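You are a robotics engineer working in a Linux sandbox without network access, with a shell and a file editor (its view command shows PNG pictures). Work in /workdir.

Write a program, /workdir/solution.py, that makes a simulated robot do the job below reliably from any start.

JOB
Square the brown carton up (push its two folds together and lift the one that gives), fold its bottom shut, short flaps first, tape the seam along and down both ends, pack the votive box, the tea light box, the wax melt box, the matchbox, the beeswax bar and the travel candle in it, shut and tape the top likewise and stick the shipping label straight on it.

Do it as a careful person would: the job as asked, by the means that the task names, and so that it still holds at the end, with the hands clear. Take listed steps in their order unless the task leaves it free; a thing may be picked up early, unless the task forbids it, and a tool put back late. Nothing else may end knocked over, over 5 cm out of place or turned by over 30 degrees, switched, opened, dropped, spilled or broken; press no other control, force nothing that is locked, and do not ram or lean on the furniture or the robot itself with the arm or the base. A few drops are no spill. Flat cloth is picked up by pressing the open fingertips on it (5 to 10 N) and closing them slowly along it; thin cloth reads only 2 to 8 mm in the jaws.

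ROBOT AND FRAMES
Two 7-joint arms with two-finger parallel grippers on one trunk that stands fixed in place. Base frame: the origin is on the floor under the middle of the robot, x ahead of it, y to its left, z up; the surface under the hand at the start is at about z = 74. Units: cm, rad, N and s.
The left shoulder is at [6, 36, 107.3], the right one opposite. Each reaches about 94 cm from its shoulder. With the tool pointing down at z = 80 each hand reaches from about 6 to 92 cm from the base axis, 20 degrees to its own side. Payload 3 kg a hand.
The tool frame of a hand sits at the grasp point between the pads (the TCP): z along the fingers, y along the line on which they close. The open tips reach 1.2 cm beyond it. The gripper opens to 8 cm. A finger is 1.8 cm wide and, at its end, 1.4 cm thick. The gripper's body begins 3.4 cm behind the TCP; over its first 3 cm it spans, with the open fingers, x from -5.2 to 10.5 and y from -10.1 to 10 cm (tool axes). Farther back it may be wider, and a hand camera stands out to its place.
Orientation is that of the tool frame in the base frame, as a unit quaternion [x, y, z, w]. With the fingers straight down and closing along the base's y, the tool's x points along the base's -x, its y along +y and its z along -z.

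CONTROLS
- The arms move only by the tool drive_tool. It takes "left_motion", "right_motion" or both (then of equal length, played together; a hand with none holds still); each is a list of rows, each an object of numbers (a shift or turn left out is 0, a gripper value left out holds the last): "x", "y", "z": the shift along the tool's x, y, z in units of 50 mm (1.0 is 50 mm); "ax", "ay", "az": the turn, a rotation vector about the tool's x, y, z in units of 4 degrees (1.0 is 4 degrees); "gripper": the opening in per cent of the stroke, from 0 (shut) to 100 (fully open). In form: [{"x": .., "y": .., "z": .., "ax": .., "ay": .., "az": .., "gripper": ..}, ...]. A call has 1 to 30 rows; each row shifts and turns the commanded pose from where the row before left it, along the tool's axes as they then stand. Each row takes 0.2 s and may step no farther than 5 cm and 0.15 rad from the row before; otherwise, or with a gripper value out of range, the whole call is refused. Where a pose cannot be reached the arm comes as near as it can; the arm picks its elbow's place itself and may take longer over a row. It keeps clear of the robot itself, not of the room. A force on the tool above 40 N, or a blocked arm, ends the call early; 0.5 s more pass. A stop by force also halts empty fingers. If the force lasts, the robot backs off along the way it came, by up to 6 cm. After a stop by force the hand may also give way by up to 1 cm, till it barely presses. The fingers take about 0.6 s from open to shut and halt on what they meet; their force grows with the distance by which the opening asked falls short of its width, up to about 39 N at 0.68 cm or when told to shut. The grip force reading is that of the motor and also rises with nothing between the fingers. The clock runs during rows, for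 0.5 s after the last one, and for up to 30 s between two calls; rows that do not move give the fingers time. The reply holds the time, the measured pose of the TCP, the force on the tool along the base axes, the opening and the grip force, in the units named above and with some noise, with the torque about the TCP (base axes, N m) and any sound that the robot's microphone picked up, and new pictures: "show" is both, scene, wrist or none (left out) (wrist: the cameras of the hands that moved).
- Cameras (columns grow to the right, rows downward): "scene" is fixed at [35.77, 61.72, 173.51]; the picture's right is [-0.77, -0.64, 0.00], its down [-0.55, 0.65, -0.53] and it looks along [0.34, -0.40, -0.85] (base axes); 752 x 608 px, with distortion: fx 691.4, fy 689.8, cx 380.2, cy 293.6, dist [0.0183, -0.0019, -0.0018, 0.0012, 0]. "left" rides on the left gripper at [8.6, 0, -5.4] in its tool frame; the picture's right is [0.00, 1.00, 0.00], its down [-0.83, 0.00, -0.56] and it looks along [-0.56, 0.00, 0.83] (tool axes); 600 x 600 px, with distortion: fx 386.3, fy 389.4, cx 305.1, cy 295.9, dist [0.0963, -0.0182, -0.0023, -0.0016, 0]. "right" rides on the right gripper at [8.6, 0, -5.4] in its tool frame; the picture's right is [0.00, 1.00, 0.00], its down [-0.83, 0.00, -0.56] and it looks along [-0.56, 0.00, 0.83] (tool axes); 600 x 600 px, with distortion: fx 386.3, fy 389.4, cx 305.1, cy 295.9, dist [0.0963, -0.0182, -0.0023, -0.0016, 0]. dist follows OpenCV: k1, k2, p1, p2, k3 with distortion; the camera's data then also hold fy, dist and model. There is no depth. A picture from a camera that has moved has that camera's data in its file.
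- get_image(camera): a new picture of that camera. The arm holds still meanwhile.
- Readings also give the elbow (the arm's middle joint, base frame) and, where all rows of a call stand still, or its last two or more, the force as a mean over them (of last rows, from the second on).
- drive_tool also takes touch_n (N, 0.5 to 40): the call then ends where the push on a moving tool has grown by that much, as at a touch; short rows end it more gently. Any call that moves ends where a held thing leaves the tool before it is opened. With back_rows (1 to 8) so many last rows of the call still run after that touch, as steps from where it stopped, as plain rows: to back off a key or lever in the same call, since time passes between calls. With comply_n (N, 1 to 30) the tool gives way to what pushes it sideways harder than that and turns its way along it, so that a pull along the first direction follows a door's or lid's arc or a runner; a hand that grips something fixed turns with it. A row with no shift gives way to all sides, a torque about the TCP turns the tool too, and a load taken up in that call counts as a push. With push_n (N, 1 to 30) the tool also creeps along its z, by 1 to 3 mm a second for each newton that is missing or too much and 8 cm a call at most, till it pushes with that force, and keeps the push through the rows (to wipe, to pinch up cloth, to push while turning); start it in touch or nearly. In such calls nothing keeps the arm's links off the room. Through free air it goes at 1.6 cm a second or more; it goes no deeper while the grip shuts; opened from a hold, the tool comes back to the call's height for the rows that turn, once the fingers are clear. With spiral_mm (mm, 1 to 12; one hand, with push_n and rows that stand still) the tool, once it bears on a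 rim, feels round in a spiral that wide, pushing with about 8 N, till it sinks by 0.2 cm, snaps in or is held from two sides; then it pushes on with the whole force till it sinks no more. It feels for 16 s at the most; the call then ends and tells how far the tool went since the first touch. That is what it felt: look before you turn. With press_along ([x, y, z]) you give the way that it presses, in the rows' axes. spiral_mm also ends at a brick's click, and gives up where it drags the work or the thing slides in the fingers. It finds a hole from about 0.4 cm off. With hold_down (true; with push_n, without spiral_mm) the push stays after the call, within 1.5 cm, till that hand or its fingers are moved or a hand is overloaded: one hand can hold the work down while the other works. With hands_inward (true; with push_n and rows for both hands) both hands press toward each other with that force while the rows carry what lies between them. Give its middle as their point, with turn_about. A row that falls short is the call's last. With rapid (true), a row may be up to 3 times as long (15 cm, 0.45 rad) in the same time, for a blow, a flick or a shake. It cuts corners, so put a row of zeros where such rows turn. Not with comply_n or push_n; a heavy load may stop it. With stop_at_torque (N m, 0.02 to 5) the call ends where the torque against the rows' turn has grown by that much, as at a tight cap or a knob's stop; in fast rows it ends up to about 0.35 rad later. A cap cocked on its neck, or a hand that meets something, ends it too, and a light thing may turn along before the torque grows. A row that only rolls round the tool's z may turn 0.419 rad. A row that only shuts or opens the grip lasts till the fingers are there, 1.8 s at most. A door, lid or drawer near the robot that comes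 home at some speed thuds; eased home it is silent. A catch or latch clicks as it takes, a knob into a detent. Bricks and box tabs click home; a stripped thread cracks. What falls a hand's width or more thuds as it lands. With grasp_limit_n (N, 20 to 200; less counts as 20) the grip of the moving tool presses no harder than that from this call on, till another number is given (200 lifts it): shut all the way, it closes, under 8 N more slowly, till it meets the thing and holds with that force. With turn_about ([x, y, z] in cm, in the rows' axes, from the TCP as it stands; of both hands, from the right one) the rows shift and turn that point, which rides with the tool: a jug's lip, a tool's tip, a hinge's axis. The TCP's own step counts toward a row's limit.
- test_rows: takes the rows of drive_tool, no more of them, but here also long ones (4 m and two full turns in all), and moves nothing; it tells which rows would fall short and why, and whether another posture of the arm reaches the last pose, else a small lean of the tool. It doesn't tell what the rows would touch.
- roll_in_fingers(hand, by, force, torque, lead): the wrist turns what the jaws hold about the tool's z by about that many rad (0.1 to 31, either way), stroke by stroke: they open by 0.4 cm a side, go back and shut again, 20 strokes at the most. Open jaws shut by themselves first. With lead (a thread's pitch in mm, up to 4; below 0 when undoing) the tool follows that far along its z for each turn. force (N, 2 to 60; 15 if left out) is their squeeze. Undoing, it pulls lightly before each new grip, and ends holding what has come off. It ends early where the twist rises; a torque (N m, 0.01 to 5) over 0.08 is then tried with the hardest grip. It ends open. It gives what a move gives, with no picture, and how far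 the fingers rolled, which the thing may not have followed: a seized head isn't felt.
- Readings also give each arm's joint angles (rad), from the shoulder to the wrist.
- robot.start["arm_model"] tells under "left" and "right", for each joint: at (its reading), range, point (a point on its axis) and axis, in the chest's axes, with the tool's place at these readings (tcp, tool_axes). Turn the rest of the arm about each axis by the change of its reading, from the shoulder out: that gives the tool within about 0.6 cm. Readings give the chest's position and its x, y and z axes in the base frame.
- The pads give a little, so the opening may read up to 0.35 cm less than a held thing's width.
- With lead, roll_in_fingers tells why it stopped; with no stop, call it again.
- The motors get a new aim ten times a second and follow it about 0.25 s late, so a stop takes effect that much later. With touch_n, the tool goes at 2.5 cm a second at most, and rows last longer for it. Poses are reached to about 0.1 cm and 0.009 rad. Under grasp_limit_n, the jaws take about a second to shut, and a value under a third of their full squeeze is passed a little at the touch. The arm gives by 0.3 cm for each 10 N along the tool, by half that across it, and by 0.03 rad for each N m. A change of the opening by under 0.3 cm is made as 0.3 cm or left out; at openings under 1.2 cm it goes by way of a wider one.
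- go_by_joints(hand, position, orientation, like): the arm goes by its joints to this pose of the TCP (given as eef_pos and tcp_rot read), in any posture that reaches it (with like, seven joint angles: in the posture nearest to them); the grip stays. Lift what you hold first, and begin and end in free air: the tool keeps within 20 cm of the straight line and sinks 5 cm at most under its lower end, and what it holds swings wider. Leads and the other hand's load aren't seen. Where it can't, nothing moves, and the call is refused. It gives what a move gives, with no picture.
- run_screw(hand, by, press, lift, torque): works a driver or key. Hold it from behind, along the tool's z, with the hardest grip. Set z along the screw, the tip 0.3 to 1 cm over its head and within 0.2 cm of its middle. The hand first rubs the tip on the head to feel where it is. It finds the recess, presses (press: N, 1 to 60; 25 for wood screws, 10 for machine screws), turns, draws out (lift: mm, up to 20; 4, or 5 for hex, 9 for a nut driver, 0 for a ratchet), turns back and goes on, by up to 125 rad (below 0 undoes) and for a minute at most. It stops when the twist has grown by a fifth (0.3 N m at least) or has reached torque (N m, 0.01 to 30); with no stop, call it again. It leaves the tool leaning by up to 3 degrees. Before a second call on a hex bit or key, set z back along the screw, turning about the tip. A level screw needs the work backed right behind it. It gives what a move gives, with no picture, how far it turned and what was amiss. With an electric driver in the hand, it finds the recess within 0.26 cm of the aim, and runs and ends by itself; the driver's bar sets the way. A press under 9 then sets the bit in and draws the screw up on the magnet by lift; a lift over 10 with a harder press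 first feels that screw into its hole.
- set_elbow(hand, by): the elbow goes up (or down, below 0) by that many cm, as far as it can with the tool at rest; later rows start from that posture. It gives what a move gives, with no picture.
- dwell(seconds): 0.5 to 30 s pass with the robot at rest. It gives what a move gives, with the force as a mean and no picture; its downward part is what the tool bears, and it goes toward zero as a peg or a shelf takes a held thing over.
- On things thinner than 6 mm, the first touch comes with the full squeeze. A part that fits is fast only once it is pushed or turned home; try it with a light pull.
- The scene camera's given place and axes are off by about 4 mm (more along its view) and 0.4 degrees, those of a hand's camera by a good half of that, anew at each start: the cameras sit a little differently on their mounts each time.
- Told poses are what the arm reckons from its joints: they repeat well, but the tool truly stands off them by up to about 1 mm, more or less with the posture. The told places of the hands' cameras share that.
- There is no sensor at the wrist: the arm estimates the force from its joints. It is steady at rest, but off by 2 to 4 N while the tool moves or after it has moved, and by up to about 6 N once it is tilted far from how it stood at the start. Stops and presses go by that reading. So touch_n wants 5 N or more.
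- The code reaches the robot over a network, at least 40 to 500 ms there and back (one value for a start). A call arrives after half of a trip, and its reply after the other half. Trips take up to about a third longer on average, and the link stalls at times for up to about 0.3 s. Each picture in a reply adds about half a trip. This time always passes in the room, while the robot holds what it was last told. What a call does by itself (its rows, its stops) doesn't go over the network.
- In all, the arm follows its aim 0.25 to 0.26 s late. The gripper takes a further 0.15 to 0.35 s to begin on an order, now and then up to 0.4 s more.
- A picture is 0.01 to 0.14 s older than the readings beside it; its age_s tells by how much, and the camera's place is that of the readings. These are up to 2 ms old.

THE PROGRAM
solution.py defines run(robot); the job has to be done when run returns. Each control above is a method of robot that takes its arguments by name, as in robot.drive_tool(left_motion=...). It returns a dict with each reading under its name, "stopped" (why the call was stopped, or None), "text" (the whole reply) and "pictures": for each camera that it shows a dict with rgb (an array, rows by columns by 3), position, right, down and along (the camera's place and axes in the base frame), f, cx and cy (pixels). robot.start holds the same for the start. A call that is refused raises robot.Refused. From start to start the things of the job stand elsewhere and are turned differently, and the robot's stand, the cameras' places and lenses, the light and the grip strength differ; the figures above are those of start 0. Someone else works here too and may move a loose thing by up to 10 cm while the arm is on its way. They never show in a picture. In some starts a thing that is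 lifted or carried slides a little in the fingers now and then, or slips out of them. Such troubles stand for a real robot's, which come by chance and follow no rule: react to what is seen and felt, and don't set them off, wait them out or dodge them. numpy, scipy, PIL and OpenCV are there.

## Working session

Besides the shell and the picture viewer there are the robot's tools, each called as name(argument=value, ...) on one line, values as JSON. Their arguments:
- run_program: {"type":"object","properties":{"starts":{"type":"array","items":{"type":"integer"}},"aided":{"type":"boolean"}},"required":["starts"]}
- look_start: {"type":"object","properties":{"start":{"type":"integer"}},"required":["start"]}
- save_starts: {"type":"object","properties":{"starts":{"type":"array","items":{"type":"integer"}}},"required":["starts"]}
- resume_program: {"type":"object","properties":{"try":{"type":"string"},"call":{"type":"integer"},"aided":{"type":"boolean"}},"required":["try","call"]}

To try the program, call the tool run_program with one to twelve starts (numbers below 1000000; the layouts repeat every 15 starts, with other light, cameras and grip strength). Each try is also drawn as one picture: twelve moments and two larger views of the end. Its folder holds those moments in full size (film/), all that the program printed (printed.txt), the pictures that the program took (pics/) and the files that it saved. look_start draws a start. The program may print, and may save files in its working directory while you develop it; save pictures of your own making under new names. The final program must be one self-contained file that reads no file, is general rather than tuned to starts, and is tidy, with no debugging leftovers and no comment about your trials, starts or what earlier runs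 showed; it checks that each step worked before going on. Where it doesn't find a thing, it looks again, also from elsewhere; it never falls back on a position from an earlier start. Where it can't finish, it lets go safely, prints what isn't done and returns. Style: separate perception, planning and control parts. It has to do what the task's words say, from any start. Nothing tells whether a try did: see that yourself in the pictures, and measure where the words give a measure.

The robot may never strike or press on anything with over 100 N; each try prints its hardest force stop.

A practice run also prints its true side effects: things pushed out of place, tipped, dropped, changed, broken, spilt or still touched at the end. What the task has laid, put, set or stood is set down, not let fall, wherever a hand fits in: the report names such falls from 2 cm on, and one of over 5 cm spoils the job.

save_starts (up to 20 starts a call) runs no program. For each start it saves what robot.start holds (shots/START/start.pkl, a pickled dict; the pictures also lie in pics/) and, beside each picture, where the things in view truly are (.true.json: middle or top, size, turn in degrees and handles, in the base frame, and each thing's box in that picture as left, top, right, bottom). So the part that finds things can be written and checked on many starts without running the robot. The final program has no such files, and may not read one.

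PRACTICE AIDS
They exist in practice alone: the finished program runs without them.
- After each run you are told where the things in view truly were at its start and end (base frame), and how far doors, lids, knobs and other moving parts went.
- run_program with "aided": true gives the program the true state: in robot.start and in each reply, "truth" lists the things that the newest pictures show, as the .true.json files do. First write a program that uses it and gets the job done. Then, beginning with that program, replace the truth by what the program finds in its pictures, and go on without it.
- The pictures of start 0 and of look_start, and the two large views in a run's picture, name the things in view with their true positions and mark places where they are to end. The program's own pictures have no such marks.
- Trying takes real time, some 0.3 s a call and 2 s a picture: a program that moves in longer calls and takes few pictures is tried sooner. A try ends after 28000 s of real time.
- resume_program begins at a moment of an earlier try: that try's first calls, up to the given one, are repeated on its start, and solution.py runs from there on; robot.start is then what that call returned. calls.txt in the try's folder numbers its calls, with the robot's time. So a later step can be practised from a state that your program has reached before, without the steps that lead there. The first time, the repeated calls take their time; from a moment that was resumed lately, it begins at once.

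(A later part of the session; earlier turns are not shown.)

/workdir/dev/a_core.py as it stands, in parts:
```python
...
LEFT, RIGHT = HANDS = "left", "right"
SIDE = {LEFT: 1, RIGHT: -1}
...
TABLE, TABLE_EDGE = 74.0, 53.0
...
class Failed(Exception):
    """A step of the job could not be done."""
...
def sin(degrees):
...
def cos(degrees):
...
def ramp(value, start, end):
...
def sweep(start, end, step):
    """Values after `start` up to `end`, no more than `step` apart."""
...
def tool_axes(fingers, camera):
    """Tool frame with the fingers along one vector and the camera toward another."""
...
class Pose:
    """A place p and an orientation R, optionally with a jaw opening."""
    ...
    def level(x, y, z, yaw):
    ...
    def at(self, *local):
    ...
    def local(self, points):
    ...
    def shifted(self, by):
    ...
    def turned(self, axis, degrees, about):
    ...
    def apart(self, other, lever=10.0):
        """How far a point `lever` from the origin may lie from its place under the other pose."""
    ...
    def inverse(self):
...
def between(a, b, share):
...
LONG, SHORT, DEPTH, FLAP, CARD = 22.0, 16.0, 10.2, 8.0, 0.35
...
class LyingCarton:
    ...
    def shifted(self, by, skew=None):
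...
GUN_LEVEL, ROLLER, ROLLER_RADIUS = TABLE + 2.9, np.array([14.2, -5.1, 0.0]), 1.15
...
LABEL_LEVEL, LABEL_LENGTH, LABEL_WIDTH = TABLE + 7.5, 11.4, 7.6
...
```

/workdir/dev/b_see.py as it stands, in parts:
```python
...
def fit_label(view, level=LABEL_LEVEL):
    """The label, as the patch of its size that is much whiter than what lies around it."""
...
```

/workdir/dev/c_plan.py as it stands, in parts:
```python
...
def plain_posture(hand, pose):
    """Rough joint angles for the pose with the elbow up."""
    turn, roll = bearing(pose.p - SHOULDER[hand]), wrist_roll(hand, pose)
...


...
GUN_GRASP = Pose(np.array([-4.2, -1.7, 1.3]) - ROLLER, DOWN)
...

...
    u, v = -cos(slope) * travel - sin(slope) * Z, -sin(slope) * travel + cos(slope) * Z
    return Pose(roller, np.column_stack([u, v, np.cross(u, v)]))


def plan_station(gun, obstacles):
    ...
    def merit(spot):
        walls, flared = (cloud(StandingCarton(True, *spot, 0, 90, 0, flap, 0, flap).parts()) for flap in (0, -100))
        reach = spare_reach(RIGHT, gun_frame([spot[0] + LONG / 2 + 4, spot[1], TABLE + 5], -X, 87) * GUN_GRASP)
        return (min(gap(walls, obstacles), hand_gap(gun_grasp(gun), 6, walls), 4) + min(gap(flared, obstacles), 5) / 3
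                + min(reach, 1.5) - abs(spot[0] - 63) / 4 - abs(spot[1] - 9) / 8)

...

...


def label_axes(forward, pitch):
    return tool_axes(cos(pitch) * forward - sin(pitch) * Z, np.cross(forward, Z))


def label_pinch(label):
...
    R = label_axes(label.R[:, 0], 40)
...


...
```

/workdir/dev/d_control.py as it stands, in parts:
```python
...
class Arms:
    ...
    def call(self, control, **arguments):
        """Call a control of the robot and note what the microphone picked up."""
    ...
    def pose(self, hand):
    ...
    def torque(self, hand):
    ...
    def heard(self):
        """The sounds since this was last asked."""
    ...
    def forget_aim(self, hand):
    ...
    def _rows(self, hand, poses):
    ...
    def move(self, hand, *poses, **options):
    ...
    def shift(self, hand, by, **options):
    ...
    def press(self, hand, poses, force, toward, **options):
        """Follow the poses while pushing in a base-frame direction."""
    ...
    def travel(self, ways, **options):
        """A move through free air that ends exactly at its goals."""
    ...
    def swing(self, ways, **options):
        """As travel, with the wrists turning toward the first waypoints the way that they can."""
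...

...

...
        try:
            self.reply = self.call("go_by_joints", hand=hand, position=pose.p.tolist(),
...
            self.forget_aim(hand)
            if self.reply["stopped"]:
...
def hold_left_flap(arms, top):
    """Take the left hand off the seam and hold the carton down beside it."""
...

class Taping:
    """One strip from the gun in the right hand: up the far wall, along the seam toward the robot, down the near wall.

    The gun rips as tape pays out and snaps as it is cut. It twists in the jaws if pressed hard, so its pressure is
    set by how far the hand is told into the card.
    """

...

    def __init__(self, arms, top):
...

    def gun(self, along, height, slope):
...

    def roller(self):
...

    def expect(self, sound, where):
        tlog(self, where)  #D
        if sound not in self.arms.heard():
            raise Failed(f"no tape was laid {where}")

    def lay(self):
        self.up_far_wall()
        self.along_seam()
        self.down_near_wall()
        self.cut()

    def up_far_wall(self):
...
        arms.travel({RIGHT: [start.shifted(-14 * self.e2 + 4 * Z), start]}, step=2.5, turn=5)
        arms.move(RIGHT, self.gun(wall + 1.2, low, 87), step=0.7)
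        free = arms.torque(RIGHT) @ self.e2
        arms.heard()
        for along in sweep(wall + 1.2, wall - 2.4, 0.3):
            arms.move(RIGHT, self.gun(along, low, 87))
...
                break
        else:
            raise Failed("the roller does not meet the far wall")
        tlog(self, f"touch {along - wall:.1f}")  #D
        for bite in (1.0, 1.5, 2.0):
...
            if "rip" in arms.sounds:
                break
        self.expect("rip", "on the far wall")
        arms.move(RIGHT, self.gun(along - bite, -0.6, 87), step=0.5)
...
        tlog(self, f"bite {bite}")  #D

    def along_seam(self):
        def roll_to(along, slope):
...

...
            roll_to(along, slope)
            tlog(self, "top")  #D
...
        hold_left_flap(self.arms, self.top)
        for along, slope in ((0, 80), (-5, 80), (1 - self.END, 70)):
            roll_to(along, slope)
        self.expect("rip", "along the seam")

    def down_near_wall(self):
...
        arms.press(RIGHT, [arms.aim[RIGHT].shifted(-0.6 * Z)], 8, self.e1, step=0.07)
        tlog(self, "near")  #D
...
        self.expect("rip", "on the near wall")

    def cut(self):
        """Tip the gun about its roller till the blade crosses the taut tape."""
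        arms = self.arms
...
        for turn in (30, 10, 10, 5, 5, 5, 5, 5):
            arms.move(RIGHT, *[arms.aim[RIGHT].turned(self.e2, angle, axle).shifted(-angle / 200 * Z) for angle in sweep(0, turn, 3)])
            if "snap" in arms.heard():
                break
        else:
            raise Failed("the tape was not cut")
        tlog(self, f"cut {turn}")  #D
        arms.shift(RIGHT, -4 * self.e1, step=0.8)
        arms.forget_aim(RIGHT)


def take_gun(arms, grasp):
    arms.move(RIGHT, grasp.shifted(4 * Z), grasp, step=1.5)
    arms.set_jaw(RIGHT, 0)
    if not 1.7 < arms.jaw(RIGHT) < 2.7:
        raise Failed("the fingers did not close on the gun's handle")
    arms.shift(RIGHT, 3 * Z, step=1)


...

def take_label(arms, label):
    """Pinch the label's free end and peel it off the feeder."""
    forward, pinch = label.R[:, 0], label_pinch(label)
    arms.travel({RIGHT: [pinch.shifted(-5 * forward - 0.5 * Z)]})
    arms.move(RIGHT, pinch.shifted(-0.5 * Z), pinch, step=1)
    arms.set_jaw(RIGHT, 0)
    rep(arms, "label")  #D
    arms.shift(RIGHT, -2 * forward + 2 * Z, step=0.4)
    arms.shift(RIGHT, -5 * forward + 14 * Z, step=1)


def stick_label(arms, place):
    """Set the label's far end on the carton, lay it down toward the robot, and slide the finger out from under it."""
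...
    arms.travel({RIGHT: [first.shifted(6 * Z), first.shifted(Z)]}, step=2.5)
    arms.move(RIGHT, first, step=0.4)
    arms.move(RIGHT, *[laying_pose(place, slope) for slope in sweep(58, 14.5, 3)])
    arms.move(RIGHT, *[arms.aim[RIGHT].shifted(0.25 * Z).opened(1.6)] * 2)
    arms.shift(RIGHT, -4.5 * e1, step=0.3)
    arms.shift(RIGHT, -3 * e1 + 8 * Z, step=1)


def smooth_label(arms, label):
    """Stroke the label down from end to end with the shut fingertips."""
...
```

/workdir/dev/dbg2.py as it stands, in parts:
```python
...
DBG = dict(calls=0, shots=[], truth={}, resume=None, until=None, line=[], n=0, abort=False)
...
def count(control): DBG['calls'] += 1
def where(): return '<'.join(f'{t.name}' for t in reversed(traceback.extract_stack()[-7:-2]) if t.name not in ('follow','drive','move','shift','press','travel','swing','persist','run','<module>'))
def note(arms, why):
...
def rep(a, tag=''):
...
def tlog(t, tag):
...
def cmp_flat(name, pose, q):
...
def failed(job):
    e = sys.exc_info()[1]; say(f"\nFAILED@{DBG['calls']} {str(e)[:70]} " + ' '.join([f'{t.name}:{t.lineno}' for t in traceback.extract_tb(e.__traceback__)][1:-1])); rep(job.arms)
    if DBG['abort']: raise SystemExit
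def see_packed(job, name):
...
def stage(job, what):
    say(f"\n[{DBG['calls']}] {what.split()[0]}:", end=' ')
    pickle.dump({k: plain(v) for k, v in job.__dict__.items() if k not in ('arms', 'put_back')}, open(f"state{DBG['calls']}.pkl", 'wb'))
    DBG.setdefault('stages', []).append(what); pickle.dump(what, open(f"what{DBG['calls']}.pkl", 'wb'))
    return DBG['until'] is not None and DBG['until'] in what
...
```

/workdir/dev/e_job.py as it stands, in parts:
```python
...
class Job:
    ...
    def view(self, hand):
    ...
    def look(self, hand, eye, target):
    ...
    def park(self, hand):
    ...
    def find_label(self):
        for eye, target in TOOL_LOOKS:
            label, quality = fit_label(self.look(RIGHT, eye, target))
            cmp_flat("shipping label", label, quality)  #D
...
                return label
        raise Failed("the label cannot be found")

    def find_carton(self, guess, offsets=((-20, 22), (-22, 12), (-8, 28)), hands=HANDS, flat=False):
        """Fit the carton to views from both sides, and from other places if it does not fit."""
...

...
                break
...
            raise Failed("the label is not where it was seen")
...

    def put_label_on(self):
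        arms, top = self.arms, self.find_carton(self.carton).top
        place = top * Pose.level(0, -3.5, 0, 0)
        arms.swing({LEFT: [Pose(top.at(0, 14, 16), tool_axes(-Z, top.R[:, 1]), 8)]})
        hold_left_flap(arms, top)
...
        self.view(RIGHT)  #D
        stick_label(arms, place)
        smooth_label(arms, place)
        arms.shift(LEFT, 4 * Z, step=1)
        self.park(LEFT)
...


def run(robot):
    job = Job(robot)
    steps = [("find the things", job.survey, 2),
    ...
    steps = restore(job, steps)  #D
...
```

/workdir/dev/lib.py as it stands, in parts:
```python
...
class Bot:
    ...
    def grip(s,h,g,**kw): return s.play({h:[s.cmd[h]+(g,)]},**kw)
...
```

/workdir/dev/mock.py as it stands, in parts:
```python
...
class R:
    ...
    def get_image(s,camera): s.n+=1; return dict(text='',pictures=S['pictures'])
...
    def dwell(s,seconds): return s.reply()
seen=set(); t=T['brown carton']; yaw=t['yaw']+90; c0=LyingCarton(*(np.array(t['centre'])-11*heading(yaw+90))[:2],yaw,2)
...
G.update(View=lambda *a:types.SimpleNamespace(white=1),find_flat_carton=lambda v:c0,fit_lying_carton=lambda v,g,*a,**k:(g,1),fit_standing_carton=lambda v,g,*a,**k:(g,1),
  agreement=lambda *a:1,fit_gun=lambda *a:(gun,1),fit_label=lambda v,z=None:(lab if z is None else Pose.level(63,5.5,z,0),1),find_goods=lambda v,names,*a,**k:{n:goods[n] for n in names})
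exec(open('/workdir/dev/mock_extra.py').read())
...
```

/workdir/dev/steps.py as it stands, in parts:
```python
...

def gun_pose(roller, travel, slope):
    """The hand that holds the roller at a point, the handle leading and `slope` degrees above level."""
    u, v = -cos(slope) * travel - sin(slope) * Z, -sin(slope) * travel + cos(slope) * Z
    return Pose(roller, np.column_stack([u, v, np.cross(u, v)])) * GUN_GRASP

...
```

resume_program(try="060_start1", call=466, aided=true)

```text
start 1: the program ran to its end; ended at 1063 s after 50 calls; force stops 0; side effects: none; picture: runs/061_start1/film.png
truly, at the start (base frame, cm): brown carton middle [73.0, 18.0, 74.2], turned -90.0 degrees; votive box middle [73.2, 57.1, 76.1], turned 25.0 degrees; brown carton inside top [68.5, 18.0, 82.3], turned -90.0 degrees; tea light box middle [73.5, 46.4, 75.7], turned -29.0 degrees; wax melt box middle [85.4, 47.4, 75.4], turned -173.0 degrees; matchbox middle [67.3, 34.0, 74.9], turned -155.0 degrees; beeswax bar middle [86.1, 36.8, 75.1], turned -153.0 degrees; travel candle middle [65.2, 56.2, 75.8], turned 12.0 degrees; shipping label middle [77.5, -34.0, 81.5], turned -90.0 degrees; red tape gun middle [73.9, -19.1, 76.9], turned 10.0 degrees; brown carton right bottom flap middle [64.3, -1.0, 74.5], turned to -0.0 degrees (shut 90.0, open 0.0); brown carton right wall middle [73.0, -1.0, 74.5], turned to 2.0 degrees (shut 90.0, open 0.0); brown carton back bottom flap middle [63.9, 2.0, 75.1], turned to 0.0 degrees (shut 90.0, open 0.0); brown carton back wall middle [73.0, 2.0, 75.1], turned to 178.0 degrees (shut 90.0, open 0.0); brown carton right top flap middle [81.7, -1.0, 74.5], turned to -0.0 degrees (shut 90.0, open 0.0); brown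 carton back top flap middle [82.1, 2.0, 75.1], turned to 0.0 degrees (shut 90.0, open 0.0)
truly, at the end (base frame, cm): brown carton middle [61.6, 18.1, 79.2], turned -2.0 degrees; votive box middle [62.2, 13.7, 76.4], turned 89.0 degrees; tea light box middle [61.9, 6.7, 76.0], turned -91.0 degrees; wax melt box middle [61.6, 13.5, 79.9], turned -92.0 degrees; matchbox middle [61.4, 6.1, 82.3], turned -92.0 degrees; beeswax bar middle [61.7, 13.7, 82.4], turned -92.0 degrees; travel candle middle [61.4, 6.2, 79.6], turned -27.0 degrees; shipping label middle [77.5, -34.0, 81.5], turned -90.0 degrees; brown carton front top flap middle [61.5, 14.0, 84.3], turned to 90.3 degrees (shut 90.0, open 0.0); brown carton right top flap middle [68.5, 9.6, 83.9], turned to 90.0 degrees (shut 90.0, open 0.0); brown carton left top flap middle [54.3, 10.3, 83.9], turned to 90.0 degrees (shut 90.0, open 0.0); brown carton back top flap middle [61.4, 5.8, 84.3], turned to 90.2 degrees (shut 90.0, open 0.0); brown carton front bottom flap middle [61.5, 14.0, 74.2], turned to 90.0 degrees (shut 90.0, open 0.0); brown carton right wall middle [72.6, 9.5, 79.2], turned to 89.2 degrees (shut 90.0, open 0.0); brown carton left wall middle [50.2, 10.4, 79.2], turned to 89.2 degrees (shut 90.0, open 0.0); brown carton left bottom flap middle [54.3, 10.2, 74.5], turned to 89.7 degrees (shut 90.0, open 0.0)
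truly, parts that move: brown carton right bottom flap turns from 90 (shut) to 0 (open) degrees: -0 at the start, -0 to 121.1 on the way, 89.8 at the end; brown carton right wall turns from 90 (shut) to 0 (open) degrees: 2 at the start, 2 to 135 on the way, 89.2 at the end; brown carton back bottom flap turns from 90 (shut) to 0 (open) degrees: 0 at the start, -2.5 to 90.3 on the way, 90 at the end; brown carton back wall turns from 90 (shut) to 0 (open) degrees: 178 at the start, 45 to 178 on the way, 90.8 at the end; brown carton right top flap turns from 90 (shut) to 0 (open) degrees: -0 at the start, -0 to 124.9 on the way, 90 at the end; brown carton back top flap turns from 90 (shut) to 0 (open) degrees: 0 at the start, -90 to 90.3 on the way, 90.2 at the end; brown carton left bottom flap turns from 90 (shut) to 0 (open) degrees: 0 at the start, 0 to 122.1 on the way, 89.7 at the end; brown carton front bottom flap turns from 90 (shut) to 0 (open) degrees: 0 at the start, -1.5 to 90.3 on the way, 90 at the end

out [-78,34,76,129,-122,21,5] [] | [-105,34,83,136,-136,6,5] [] | [-49,58,73,105,-116,47,-6] [] | [-83,38,83,132,-115,44,13] [] | [-86,38,64,124,-107,-3,-33] [] | 
in [86,49,-82,131,122,28,-171] [] | [87,46,-96,146,121,44,-188] [] | [65,51,-58,102,87,10,-130] [] | [76,46,-72,126,111,7,-148] [] | [67,49,-87,133,117,56,-190] [] | 
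low [-84,65,88,134,-124,45,-14] [] | [-110,61,88,143,-120,28,-29] [] | [-40,43,57,104,-107,33,0] [] | [-81,31,80,131,-114,39,16] [] | [-71,24,46,133,-62,-18,-68] [('4', 'joint 6')] | 
lowin [15,12,-13,143,0,-24,-87] [('1', 'joint 6')] | [86,-16,-102,156,-11,-26,-104] [('1', 'joint 6')] | [53,41,-41,104,69,-2,-123] [] | [63,25,-62,141,18,-17,-72] [] | [100,-27,-121,138,-34,-15,-97] [('4', 'joint 1')] | right hand would fall short: row 4, 5, 6, 7, 8 (row 4: joint 1, 6 at its end (1 is at the shoulder); short by 25.0 cm and 0.14 rad; another posture of the arm reaches the last pose)
```

```bash
cd /workdir/dev; python - <<'E'
s=open('d_control.py').read()
s=s.replace('''    def jump(self, hand, pose):
        """Take the empty hand through high, free air to a pose, and the arm to a plain posture."""
        try:
            self.reply = self.call("go_by_joints", hand=hand, position=pose.p.tolist(), like=plain_posture(hand, pose),
                                   orientation=Rotation.from_matrix(pose.R).as_quat().tolist())
''','''    def reaches(self, hand, poses):
        """Whether the arm could go through these poses from its present posture."""
        return "fall short" not in self.call("test_rows", **{hand + "_motion": self._rows(hand, poses)})["text"]

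    def jump(self, hand, pose, posture=None):
        """Take the empty hand through high, free air to a pose, and the arm to a posture: a plain one if none is given."""
        try:
            self.reply = self.call("go_by_joints", hand=hand, position=pose.p.tolist(),
                                   orientation=Rotation.from_matrix(pose.R).as_quat().tolist(),
                                   like=np.radians(posture or plain_posture(hand, pose)).tolist())
''')
a=s.index('class Taping'); b=s.index('def take_gun')
s=s[:a]+'''class Taping:
    """One strip from the gun in the right hand: up the far wall, along the seam toward the robot, down the near wall.

    The gun rips as tape pays out and snaps as it is cut. It twists in the jaws if pressed hard, so its pressure is
    set by how far the hand is told into the card.
    """

    END, TAIL = LONG / 2 + CARD, 5.1

    def __init__(self, arms, top):
        self.arms, self.top, self.grip = arms, top, GUN_GRASP
        self.e1, self.e2 = top.R[:, 0], top.R[:, 1]

    def gun(self, along, height, slope):
        return gun_frame(self.top.at(along, 0, height), -self.e1, slope) * self.grip

    def roller(self):
        return self.top.local((self.arms.pose(RIGHT) * self.grip.inverse()).p)

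    def expect(self, sound, where):
        tlog(self, where)  #D
        if sound not in self.arms.heard():
            raise Failed(f"no tape was laid {where}")

    def lay(self):
        self.up_far_wall()
        self.along_seam()
        self.down_near_wall()
        self.cut()

    def up_far_wall(self):
        arms, wall, low = self.arms, self.END + ROLLER_RADIUS, -self.TAIL - 0.2
        start = self.gun(wall + 2.5, low, 87)
        arms.travel({RIGHT: [start.shifted(-14 * self.e2 + 4 * Z), start]}, step=2.5, turn=5)
        arms.move(RIGHT, self.gun(wall + 1.2, low, 87), step=0.7)
        free = arms.torque(RIGHT) @ self.e2
        arms.heard()
        for along in sweep(wall + 1.2, wall - 2.4, 0.3):
            arms.move(RIGHT, self.gun(along, low, 87))
            if free - arms.torque(RIGHT) @ self.e2 > 0.3 or "rip" in arms.sounds:
                break
        else:
            raise Failed("the roller does not meet the far wall")
        tlog(self, f"touch {along - wall:.1f}")  #D
        for bite in (1.0, 1.5, 2.0):
            arms.move(RIGHT, self.gun(along - bite, low + 0.3 * bite, 87), step=0.3)
            if "rip" in arms.sounds:
                break
        self.expect("rip", "on the far wall")
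        arms.move(RIGHT, self.gun(along - bite, -0.6, 87), step=0.5)
        arms.move(RIGHT, self.gun(along - bite - 0.2, ROLLER_RADIUS - 0.4, 87), self.gun(self.END - 1.2, ROLLER_RADIUS - 0.5, 87), step=0.4)
        tlog(self, f"bite {bite}")  #D

    def along_seam(self):
        def roll_to(along, slope):
            self.arms.move(RIGHT, self.gun(along, self.roller()[2] - 0.3, slope), step=0.6)

        for along, slope in ((self.END - 1.5, 87), (self.END - 1.8, 87), (self.END - 2.5, 88), (5, 95)):
            roll_to(along, slope)
            tlog(self, "top")  #D
        # The roller now bears on the top, whose height is known: that tells where the handle really sits in the jaws.
        self.grip = self.grip.shifted((self.roller()[2] - ROLLER_RADIUS + 0.05) * X)
        hold_left_flap(self.arms, self.top)
        for along, slope in ((0, 80), (-5, 80), (1 - self.END, 70)):
            roll_to(along, slope)
        self.expect("rip", "along the seam")

    def down_near_wall(self):
        arms, clear, height = self.arms, -self.END - ROLLER_RADIUS - 0.8, ROLLER_RADIUS - 0.2
        arms.move(RIGHT, self.gun(-self.END - 0.4, height, 68), self.gun(clear, height, 65), step=0.4)
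        arms.move(RIGHT, *[self.gun(clear, 0.2, slope) for slope in sweep(65, 0, 5)], self.gun(clear, -0.5, 0))
        arms.press(RIGHT, [arms.aim[RIGHT].shifted(-0.6 * Z)], 8, self.e1, step=0.07)
        tlog(self, "near")  #D
        arms.shift(RIGHT, (-self.TAIL - self.roller()[2]) * Z, step=0.5)
        self.expect("rip", "on the near wall")

    def cut(self):
        """Tip the gun about its roller till the blade crosses the taut tape."""
        arms = self.arms
        axle = (arms.aim[RIGHT] * self.grip.inverse()).p
        for turn in (30, 10, 10, 5, 5, 5, 5, 5):
            arms.move(RIGHT, *[arms.aim[RIGHT].turned(self.e2, angle, axle).shifted(-angle / 200 * Z) for angle in sweep(0, turn, 3)])
            if "snap" in arms.heard():
                break
        else:
            raise Failed("the tape was not cut")
        tlog(self, f"cut {turn}")  #D
        arms.shift(RIGHT, -4 * self.e1, step=0.8)
        arms.forget_aim(RIGHT)


'''+s[b:]
a=s.index('def label_pinch'); b=s.index('def take_label')
s=s[:a]+s[b:]
s=s.replace('''    e1, far_end = place.R[:, 0], place.at(LABEL_LENGTH / 2 + 0.3, 0, 0)

    def holding(chord, length, pitch):
        return Pose(far_end + length * (sin(chord) * Z - cos(chord) * e1), label_axes(e1, pitch))

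    first = holding(58, 10.35, 50)
''','''    e1, first = place.R[:, 0], laying_pose(place, 58)
''').replace('''*[holding(chord, 10.35 - 0.6 * ramp(chord, 35, 14) ** 2, 50 + 8 * ramp(chord, 35, 18)) for chord in sweep(58, 14.5, 3)]''','''*[laying_pose(place, slope) for slope in sweep(58, 14.5, 3)]''')
open('d_control.py','w').write(s)

s=open('c_plan.py').read()
s=s.replace('''    return [math.radians(angle) for angle in (-SIDE[hand] * turn, 0, 0, 126, 0, 57, SIDE[hand] * roll - 45)]''','''    return [-SIDE[hand] * turn, 0, 0, 126, 0, 57, SIDE[hand] * roll - 45]''')
s=s.replace('''def gun_pose(roller, travel, slope):
    """The hand that holds the roller at a point, the handle leading and `slope` degrees above level."""''','''def gun_frame(roller, travel, slope):
    """The gun with its roller at a point, the handle leading and `slope` degrees above level."""''').replace("np.cross(u, v)])) * GUN_GRASP","np.cross(u, v)]))")
s=s.replace("gun_pose([spot[0] + LONG / 2 + 4.3, spot[1], TABLE + 5], -X, 87))","gun_frame([spot[0] + LONG / 2 + 4, spot[1], TABLE + 5], -X, 87) * GUN_GRASP)")
s=s.replace('''def label_axes(forward, pitch):
    return tool_axes(cos(pitch) * forward - sin(pitch) * Z, np.cross(forward, Z))
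''','''# The right hand points nearly level for the label, which it can only with the forearm rolled over: elbow out, or in.
LABEL_POSTURES = [-60, 60, 55, 120, -135, 30, 0], [68, 62, -62, 120, 135, 35, -170]


def label_axes(forward, pitch):
    return tool_axes(cos(pitch) * forward - sin(pitch) * Z, np.cross(forward, Z))


def label_pinch(label):
    """The hand on the label's free end, which it bends up as it shuts."""
    R = label_axes(label.R[:, 0], 40)
    return Pose(label.at(2.85 - LABEL_LENGTH / 2, 0, 0.3) - 1.85 * R[:, 2], R, 4.8)


def laying_pose(place, slope):
    """The hand that holds the label's near end up at a slope, while its far end touches its place."""
    e1, length = place.R[:, 0], 10.35 - 0.6 * ramp(slope, 35, 14) ** 2
    return Pose(place.at(LABEL_LENGTH / 2 + 0.3, 0, 0) + length * (sin(slope) * Z - cos(slope) * e1), label_axes(e1, 50 + 8 * ramp(slope, 35, 18)))
''')
open('c_plan.py','w').write(s)

s=open('e_job.py').read()
a=s.index('    def put_label_on'); b=s.index('def run(')
s=s[:a]+'''    def pick_label(self, place):
        arms, label = self.arms, self.find_label()
        pinch = label_pinch(label)
        hover = pinch.shifted(17 * Z - 8 * label.R[:, 0])
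        for posture in LABEL_POSTURES:
            arms.jump(RIGHT, hover, posture)
            if arms.reaches(RIGHT, [pinch.shifted(-5 * label.R[:, 0]), pinch, hover, laying_pose(place, 58), laying_pose(place, 14)]):
                break
        seen, quality = fit_label(self.view(RIGHT))
        cmp_flat("shipping label", seen, quality)  #D
        if quality < 0.6 or seen.apart(label) > 2.5:
            raise Failed("the label is not where it was seen")
        take_label(arms, between(label, seen, 0.5))

    def put_label_on(self):
        arms, top = self.arms, self.find_carton(self.carton).top
        place = top * Pose.level(0, -3.5, 0, 0)
        arms.swing({LEFT: [Pose(top.at(0, 14, 16), tool_axes(-Z, top.R[:, 1]), 8)]})
        hold_left_flap(arms, top)
        self.pick_label(place)
        self.view(RIGHT)  #D
        stick_label(arms, place)
        smooth_label(arms, place)
        arms.shift(LEFT, 4 * Z, step=1)
        self.park(LEFT)
        stuck, quality = fit_label(self.look(RIGHT, place.at(-14, -8, 28), place.p), top.p[2])
        cmp_flat("shipping label", stuck, quality); say(f"label off {top.local(stuck.p).round(1)} {stuck.yaw - top.yaw:.1f}" if stuck else "")  #D
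        if quality < 0.6 or stuck.apart(place) > 3:
            raise Failed("the label does not lie straight on the carton")


'''+s[b:]
s=s.replace('''            if quality > 0.35:
                return label''','''            if quality > 0.8:
                return label''')
open('e_job.py','w').write(s)

s=open('dbg2.py').read()
s=s.replace("def say(s): print(s, end='; ')","def say(s, end='; '):\n    with open('log.txt', 'a') as f: f.write(s + end)")
s=s.replace('''def note(arms, why): say(f"!{DBG['calls']} {where()}: {str(why)[:130]}")''','''def note(arms, why):
    if 'changed by as much' not in str(why): say(f"!{DBG['calls']} {where()}: {str(why)[:130]}")''')
s=s.replace('''print(f"FAILED@{DBG['calls']}", [f'{t.name}:{t.lineno}' for t in traceback.extract_tb(e.__traceback__)][1:-1]); rep(job.arms)''','''say(f"\\nFAILED@{DBG['calls']} {str(e)[:70]} " + ' '.join([f'{t.name}:{t.lineno}' for t in traceback.extract_tb(e.__traceback__)][1:-1])); rep(job.arms)''')
s=s.replace('''print(f"\\n[{DBG['calls']}] {what.split()[0]}:", end=' ')''','''say(f"\\n[{DBG['calls']}] {what.split()[0]}:", end=' ')''')
open('dbg2.py','w').write(s)
s=open('mock.py').read()
s=s.replace("fit_label=lambda v:(lab,1),fit_stuck_label=lambda v,g:(g,1),","fit_label=lambda v,z=None:(lab if z is None else Pose.level(63,5.5,z,0),1),").replace("    def dwell(","    def test_rows(s,**a): return dict(text='')\n    def dwell(")
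open('mock.py','w').write(s)
E
python build.py abort=True; python mock.py 1 2>&1 | tail -5
```

```text
1810 lines
The carton is packed, taped and labelled.
453 calls 908 s
```

run_program(starts=[0,2,6,9], aided=true)

```text
start 0: the program ran to its end; ended at 53 s after 34 calls; force stops 1, the hardest at 42 N; side effects: pc carton right is still touched; pc carton back is still touched; picture: runs/062_start0/film.png
truly, at the start (base frame, cm): brown carton middle [65.7, 14.7, 74.2], turned -67.0 degrees; votive box middle [60.0, 33.2, 76.1], turned 134.0 degrees; brown carton inside top [61.6, 12.9, 82.3], turned -67.0 degrees; tea light box middle [83.7, 56.4, 75.7], turned -113.0 degrees; wax melt box middle [70.6, 45.7, 75.4], turned 22.0 degrees; matchbox middle [72.3, 35.0, 74.9], turned -101.0 degrees; beeswax bar middle [84.7, 29.0, 75.1], turned 24.0 degrees; travel candle middle [54.7, 49.6, 75.8], turned 47.0 degrees; shipping label middle [84.8, -36.6, 81.5], turned -86.0 degrees; brown carton back bottom flap middle [63.5, -3.6, 75.1], turned to 0.0 degrees (shut 90.0, open 0.0); brown carton back wall middle [72.0, 0.0, 75.1], turned to 178.0 degrees (shut 90.0, open 0.0); brown carton front bottom flap middle [57.3, 11.1, 74.2], turned to 0.0 degrees (shut 90.0, open 0.0); brown carton left bottom flap middle [56.5, 14.0, 74.8], turned to 0.0 degrees (shut 90.0, open 0.0); brown carton back top flap middle [80.4, 3.5, 75.1], turned to 0.0 degrees (shut 90.0, open 0.0); brown carton left wall middle [64.5, 17.4, 74.8], turned to 2.0 degrees (shut 90.0, open 0.0); red tape gun middle [80.3, -19.6, 76.9], turned -4.0 degrees
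truly, at the end (base frame, cm): brown carton middle [66.1, 2.1, 74.2], turned -66.0 degrees; votive box middle [60.0, 33.2, 76.1], turned 134.0 degrees; tea light box middle [83.7, 56.4, 75.7], turned -113.0 degrees; wax melt box middle [70.6, 45.7, 75.4], turned 22.0 degrees; matchbox middle [72.3, 35.0, 74.9], turned -101.0 degrees; beeswax bar middle [84.7, 29.0, 75.1], turned 24.0 degrees; travel candle middle [54.7, 49.6, 75.8], turned 47.0 degrees; brown carton left wall middle [62.2, 11.1, 82.3], turned to 79.9 degrees (shut 90.0, open 0.0); brown carton right wall middle [71.2, -9.4, 82.2], turned to 79.9 degrees (shut 90.0, open 0.0); brown carton back wall middle [67.3, -0.4, 90.3], turned to 100.1 degrees (shut 90.0, open 0.0); brown carton left top flap middle [70.2, 14.6, 82.3], turned to 0.0 degrees (shut 90.0, open 0.0); brown carton left bottom flap middle [54.2, 7.6, 82.3], turned to 0.0 degrees (shut 90.0, open 0.0); brown carton right top flap middle [79.2, -5.8, 82.2], turned to 0.0 degrees (shut 90.0, open 0.0); brown carton right bottom flap middle [63.2, -12.9, 82.2], turned to 0.0 degrees (shut 90.0, open 0.0); brown carton back top flap middle [75.6, 3.3, 90.3], turned to 0.1 degrees (shut 90.0, open 0.0); brown carton back bottom flap middle [58.9, -4.1, 90.3], turned to 0.1 degrees (shut 90.0, open 0.0)
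truly, parts that move: brown carton back bottom flap turns from 90 (shut) to 0 (open) degrees: 0 at the start, 0 to 0.1 on the way, 0.1 at the end; brown carton back wall turns from 90 (shut) to 0 (open) degrees: 178 at the start, 68.2 to 178 on the way, 100.1 at the end; brown carton front bottom flap turns from 90 (shut) to 0 (open) degrees: 0 at the start, 0 to 0 on the way, 0 at the end; brown carton left bottom flap turns from 90 (shut) to 0 (open) degrees: 0 at the start, 0 to 0 on the way, 0 at the end; brown carton back top flap turns from 90 (shut) to 0 (open) degrees: 0 at the start, 0 to 0.1 on the way, 0.1 at the end; brown carton left wall turns from 90 (shut) to 0 (open) degrees: 2 at the start, 2 to 111.8 on the way, 79.9 at the end; brown carton right bottom flap turns from 90 (shut) to 0 (open) degrees: -0 at the start, -0 to -0 on the way, 0 at the end; brown carton left top flap turns from 90 (shut) to 0 (open) degrees: 0 at the start, 0 to 0 on the way, 0 at the end
Trying again: stopped in row 15 (right hand): the force on the tool passed its limit at 42 N (the readings are from after the stop); the commanded pose is now the measured one

start 2: the program ran to its end; ended at 112 s after 62 calls; force stops 1, the hardest at 43 N; side effects: none; picture: runs/062_start2/film.png
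truly, at the start (base frame, cm): brown carton middle [68.4, 16.9, 74.2], turned -76.0 degrees; votive box middle [72.4, 55.6, 76.1], turned 105.0 degrees; brown carton inside top [64.1, 15.8, 82.3], turned -76.0 degrees; tea light box middle [83.7, 33.5, 75.7], turned 95.0 degrees; wax melt box middle [77.0, 46.0, 75.4], turned -102.0 degrees; matchbox middle [86.3, 49.3, 74.9], turned -145.0 degrees; beeswax bar middle [73.1, 35.5, 75.1], turned -20.0 degrees; travel candle middle [59.3, 40.7, 75.8], turned -84.0 degrees; shipping label middle [76.7, -35.9, 81.5], turned -87.0 degrees; brown carton back bottom flap middle [63.4, -0.8, 75.1], turned to 0.0 degrees (shut 90.0, open 0.0); brown carton front bottom flap middle [59.5, 14.7, 74.2], turned to 0.0 degrees (shut 90.0, open 0.0); brown carton back wall middle [72.2, 1.4, 75.1], turned to 178.0 degrees (shut 90.0, open 0.0); brown carton left bottom flap middle [59.2, 17.7, 74.8], turned to 0.0 degrees (shut 90.0, open 0.0); brown carton left wall middle [67.7, 19.8, 74.8], turned to 2.0 degrees (shut 90.0, open 0.0); red tape gun middle [74.2, -17.2, 76.9], turned 14.0 degrees; brown carton back top flap middle [81.1, 3.5, 75.1], turned to 0.0 degrees (shut 90.0, open 0.0)
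truly, at the end (base frame, cm): brown carton middle [62.3, 7.2, 74.2], turned -77.0 degrees; votive box middle [72.4, 55.6, 76.1], turned 105.0 degrees; tea light box middle [83.7, 33.5, 75.7], turned 95.0 degrees; wax melt box middle [77.0, 46.0, 75.4], turned -102.0 degrees; matchbox middle [59.8, 53.9, 74.9], turned -144.0 degrees; beeswax bar middle [73.1, 35.5, 75.1], turned -20.0 degrees; travel candle middle [59.3, 40.7, 75.8], turned -84.0 degrees; shipping label middle [76.7, -35.9, 81.5], turned -87.0 degrees; brown carton left wall middle [60.2, 16.1, 82.2], turned to 75.7 degrees (shut 90.0, open 0.0); brown carton right wall middle [65.3, -5.6, 82.1], turned to 75.7 degrees (shut 90.0, open 0.0); brown carton left bottom flap middle [51.7, 14.1, 82.2], turned to -0.0 degrees (shut 90.0, open 0.0); brown carton back wall middle [63.2, 3.3, 90.1], turned to 104.3 degrees (shut 90.0, open 0.0); brown carton right bottom flap middle [56.8, -7.6, 82.1], turned to 0.0 degrees (shut 90.0, open 0.0); brown carton left top flap middle [68.7, 18.1, 82.2], turned to 0.0 degrees (shut 90.0, open 0.0); brown carton right top flap middle [73.8, -3.6, 82.1], turned to 0.0 degrees (shut 90.0, open 0.0); brown carton back bottom flap middle [54.3, 1.3, 90.0], turned to 0.1 degrees (shut 90.0, open 0.0)
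truly, parts that move: brown carton back bottom flap turns from 90 (shut) to 0 (open) degrees: 0 at the start, 0 to 0.1 on the way, 0.1 at the end; brown carton front bottom flap turns from 90 (shut) to 0 (open) degrees: 0 at the start, 0 to 0 on the way, 0 at the end; brown carton back wall turns from 90 (shut) to 0 (open) degrees: 178 at the start, 67.3 to 178 on the way, 104.3 at the end; brown carton left bottom flap turns from 90 (shut) to 0 (open) degrees: 0 at the start, 0 to 0 on the way, -0 at the end; brown carton left wall turns from 90 (shut) to 0 (open) degrees: 2 at the start, 2 to 112.7 on the way, 75.7 at the end; brown carton back top flap turns from 90 (shut) to 0 (open) degrees: 0 at the start, 0 to 0 on the way, 0 at the end; brown carton left top flap turns from 90 (shut) to 0 (open) degrees: 0 at the start, 0 to 0 on the way, 0 at the end; brown carton front top flap turns from 90 (shut) to 0 (open) degrees: 0 at the start, 0 to 0 on the way, 0 at the end
Trying again: stopped in row 14 (right hand): the force on the tool passed its limit at 43 N (the readings are from after the stop); the commanded pose is now the measured one

start 6: the program ran to its end; ended at 24 s after 18 calls; force stops 0; side effects: none; picture: runs/062_start6/film.png
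truly, at the start (base frame, cm): brown carton middle [63.2, 25.2, 74.2], turned -86.0 degrees; votive box middle [80.9, 41.4, 76.1], turned 28.0 degrees; brown carton inside top [58.8, 24.9, 82.3], turned -86.0 degrees; tea light box middle [86.2, 70.2, 75.7], turned 38.0 degrees; wax melt box middle [65.0, 47.3, 75.4], turned 169.0 degrees; matchbox middle [90.2, 32.1, 74.9], turned 159.0 degrees; beeswax bar middle [88.4, 47.3, 75.1], turned 69.0 degrees; travel candle middle [60.8, 61.8, 75.8], turned -158.0 degrees; shipping label middle [90.8, -24.8, 81.5], turned -96.0 degrees; brown carton back bottom flap middle [55.1, 8.7, 75.1], turned to 0.0 degrees (shut 90.0, open 0.0); brown carton back wall middle [64.2, 9.3, 75.1], turned to 178.0 degrees (shut 90.0, open 0.0); brown carton front bottom flap middle [54.1, 24.6, 74.2], turned to 0.0 degrees (shut 90.0, open 0.0); brown carton left bottom flap middle [54.3, 27.7, 74.8], turned to 0.0 degrees (shut 90.0, open 0.0); brown carton back top flap middle [73.4, 9.9, 75.1], turned to 0.0 degrees (shut 90.0, open 0.0); red tape gun middle [72.1, -7.9, 76.9], turned 12.0 degrees; brown carton left wall middle [63.0, 28.2, 74.8], turned to 2.0 degrees (shut 90.0, open 0.0)
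truly, at the end (base frame, cm): brown carton middle [63.2, 25.2, 74.2], turned -86.0 degrees; tea light box middle [94.4, 66.0, 75.7], turned 42.0 degrees; wax melt box middle [65.0, 47.3, 75.4], turned 169.0 degrees; matchbox middle [90.2, 32.1, 74.9], turned 159.0 degrees; travel candle middle [60.8, 61.8, 75.8], turned -158.0 degrees; shipping label middle [90.8, -24.8, 81.5], turned -96.0 degrees; brown carton left top flap middle [71.7, 28.8, 74.8], turned to 0.0 degrees (shut 90.0, open 0.0); brown carton front top flap middle [72.3, 25.8, 74.2], turned to 0.0 degrees (shut 90.0, open 0.0); brown carton left wall middle [63.0, 28.2, 74.8], turned to 2.0 degrees (shut 90.0, open 0.0)
truly, parts that move: brown carton back bottom flap turns from 90 (shut) to 0 (open) degrees: 0 at the start, 0 to 0 on the way, 0 at the end; brown carton back wall turns from 90 (shut) to 0 (open) degrees: 178 at the start, 178 to 178 on the way, 178 at the end; brown carton front bottom flap turns from 90 (shut) to 0 (open) degrees: 0 at the start, 0 to 0 on the way, 0 at the end; brown carton left bottom flap turns from 90 (shut) to 0 (open) degrees: 0 at the start, 0 to 0 on the way, 0 at the end; brown carton back top flap turns from 90 (shut) to 0 (open) degrees: 0 at the start, 0 to 0 on the way, 0 at the end; brown carton left wall turns from 90 (shut) to 0 (open) degrees: 2 at the start, 2 to 2 on the way, 2 at the end; brown carton left top flap turns from 90 (shut) to 0 (open) degrees: 0 at the start, 0 to 0 on the way, 0 at the end; brown carton front top flap turns from 90 (shut) to 0 (open) degrees: 0 at the start, 0 to 0 on the way, 0 at the end
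Trying again: things are not where they were near the tea light box

start 9: the program ran to its end; ended at 20 s after 17 calls; force stops 1, the hardest at 40 N; side effects: none; picture: runs/062_start9/film.png
truly, at the start (base frame, cm): brown carton middle [72.4, 9.9, 74.2], turned -88.0 degrees; votive box middle [57.7, 26.8, 76.1], turned -109.0 degrees; brown carton inside top [67.9, 9.7, 82.3], turned -88.0 degrees; tea light box middle [72.0, 38.0, 75.7], turned -92.0 degrees; wax melt box middle [80.5, 40.4, 75.4], turned -44.0 degrees; matchbox middle [91.1, 33.8, 74.9], turned 81.0 degrees; beeswax bar middle [91.1, 16.7, 75.1], turned 94.0 degrees; travel candle middle [71.1, 47.2, 75.8], turned 75.0 degrees; shipping label middle [77.5, -44.0, 81.5], turned -90.0 degrees; brown carton left bottom flap middle [63.6, 12.6, 74.8], turned to 0.0 degrees (shut 90.0, open 0.0); brown carton front bottom flap middle [63.3, 9.5, 74.2], turned to 0.0 degrees (shut 90.0, open 0.0); brown carton back bottom flap middle [63.9, -6.4, 75.1], turned to 0.0 degrees (shut 90.0, open 0.0); brown carton left wall middle [72.3, 12.9, 74.8], turned to 2.0 degrees (shut 90.0, open 0.0); brown carton right bottom flap middle [64.4, -9.4, 74.5], turned to -0.0 degrees (shut 90.0, open 0.0)
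truly, at the end (base frame, cm): brown carton middle [72.4, 9.9, 74.2], turned -88.0 degrees; votive box middle [57.7, 26.8, 76.1], turned -109.0 degrees; brown carton inside top [67.9, 9.7, 82.3], turned -88.0 degrees; tea light box middle [72.0, 38.0, 75.7], turned -92.0 degrees; wax melt box middle [80.5, 40.4, 75.4], turned -44.0 degrees; matchbox middle [91.1, 33.8, 74.9], turned 81.0 degrees; beeswax bar middle [91.1, 16.7, 75.1], turned 94.0 degrees; travel candle middle [71.1, 47.2, 75.8], turned 75.0 degrees; shipping label middle [77.5, -44.0, 81.5], turned -90.0 degrees; brown carton left bottom flap middle [63.6, 12.6, 74.8], turned to 0.0 degrees (shut 90.0, open 0.0); vane wheel middle [35.0, 76.0, 80.6], turned 0.0 degrees; brown carton front bottom flap middle [63.3, 9.5, 74.2], turned to 0.0 degrees (shut 90.0, open 0.0); brown carton left wall middle [72.3, 12.9, 74.8], turned to 2.0 degrees (shut 90.0, open 0.0)
truly, parts that move: brown carton left bottom flap turns from 90 (shut) to 0 (open) degrees: 0 at the start, 0 to 0 on the way, 0 at the end; brown carton front bottom flap turns from 90 (shut) to 0 (open) degrees: 0 at the start, 0 to 0 on the way, 0 at the end; brown carton back bottom flap turns from 90 (shut) to 0 (open) degrees: 0 at the start, 0 to 0 on the way, 0 at the end; brown carton left wall turns from 90 (shut) to 0 (open) degrees: 2 at the start, 2 to 2 on the way, 2 at the end; brown carton right bottom flap turns from 90 (shut) to 0 (open) degrees: -0 at the start, -0 to -0 on the way, -0 at the end; brown carton right wall turns from 90 (shut) to 0 (open) degrees: 2 at the start, 2 to 2 on the way, 2 at the end; brown carton back wall turns from 90 (shut) to 0 (open) degrees: 178 at the start, 178 to 178 on the way, 178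 at the end
Trying again: stopped in row 3 (right hand): the force on the tool passed its limit at 40 N (the readings are from after the stop) (hand on the other arm); the commanded pose is now the measured one
```

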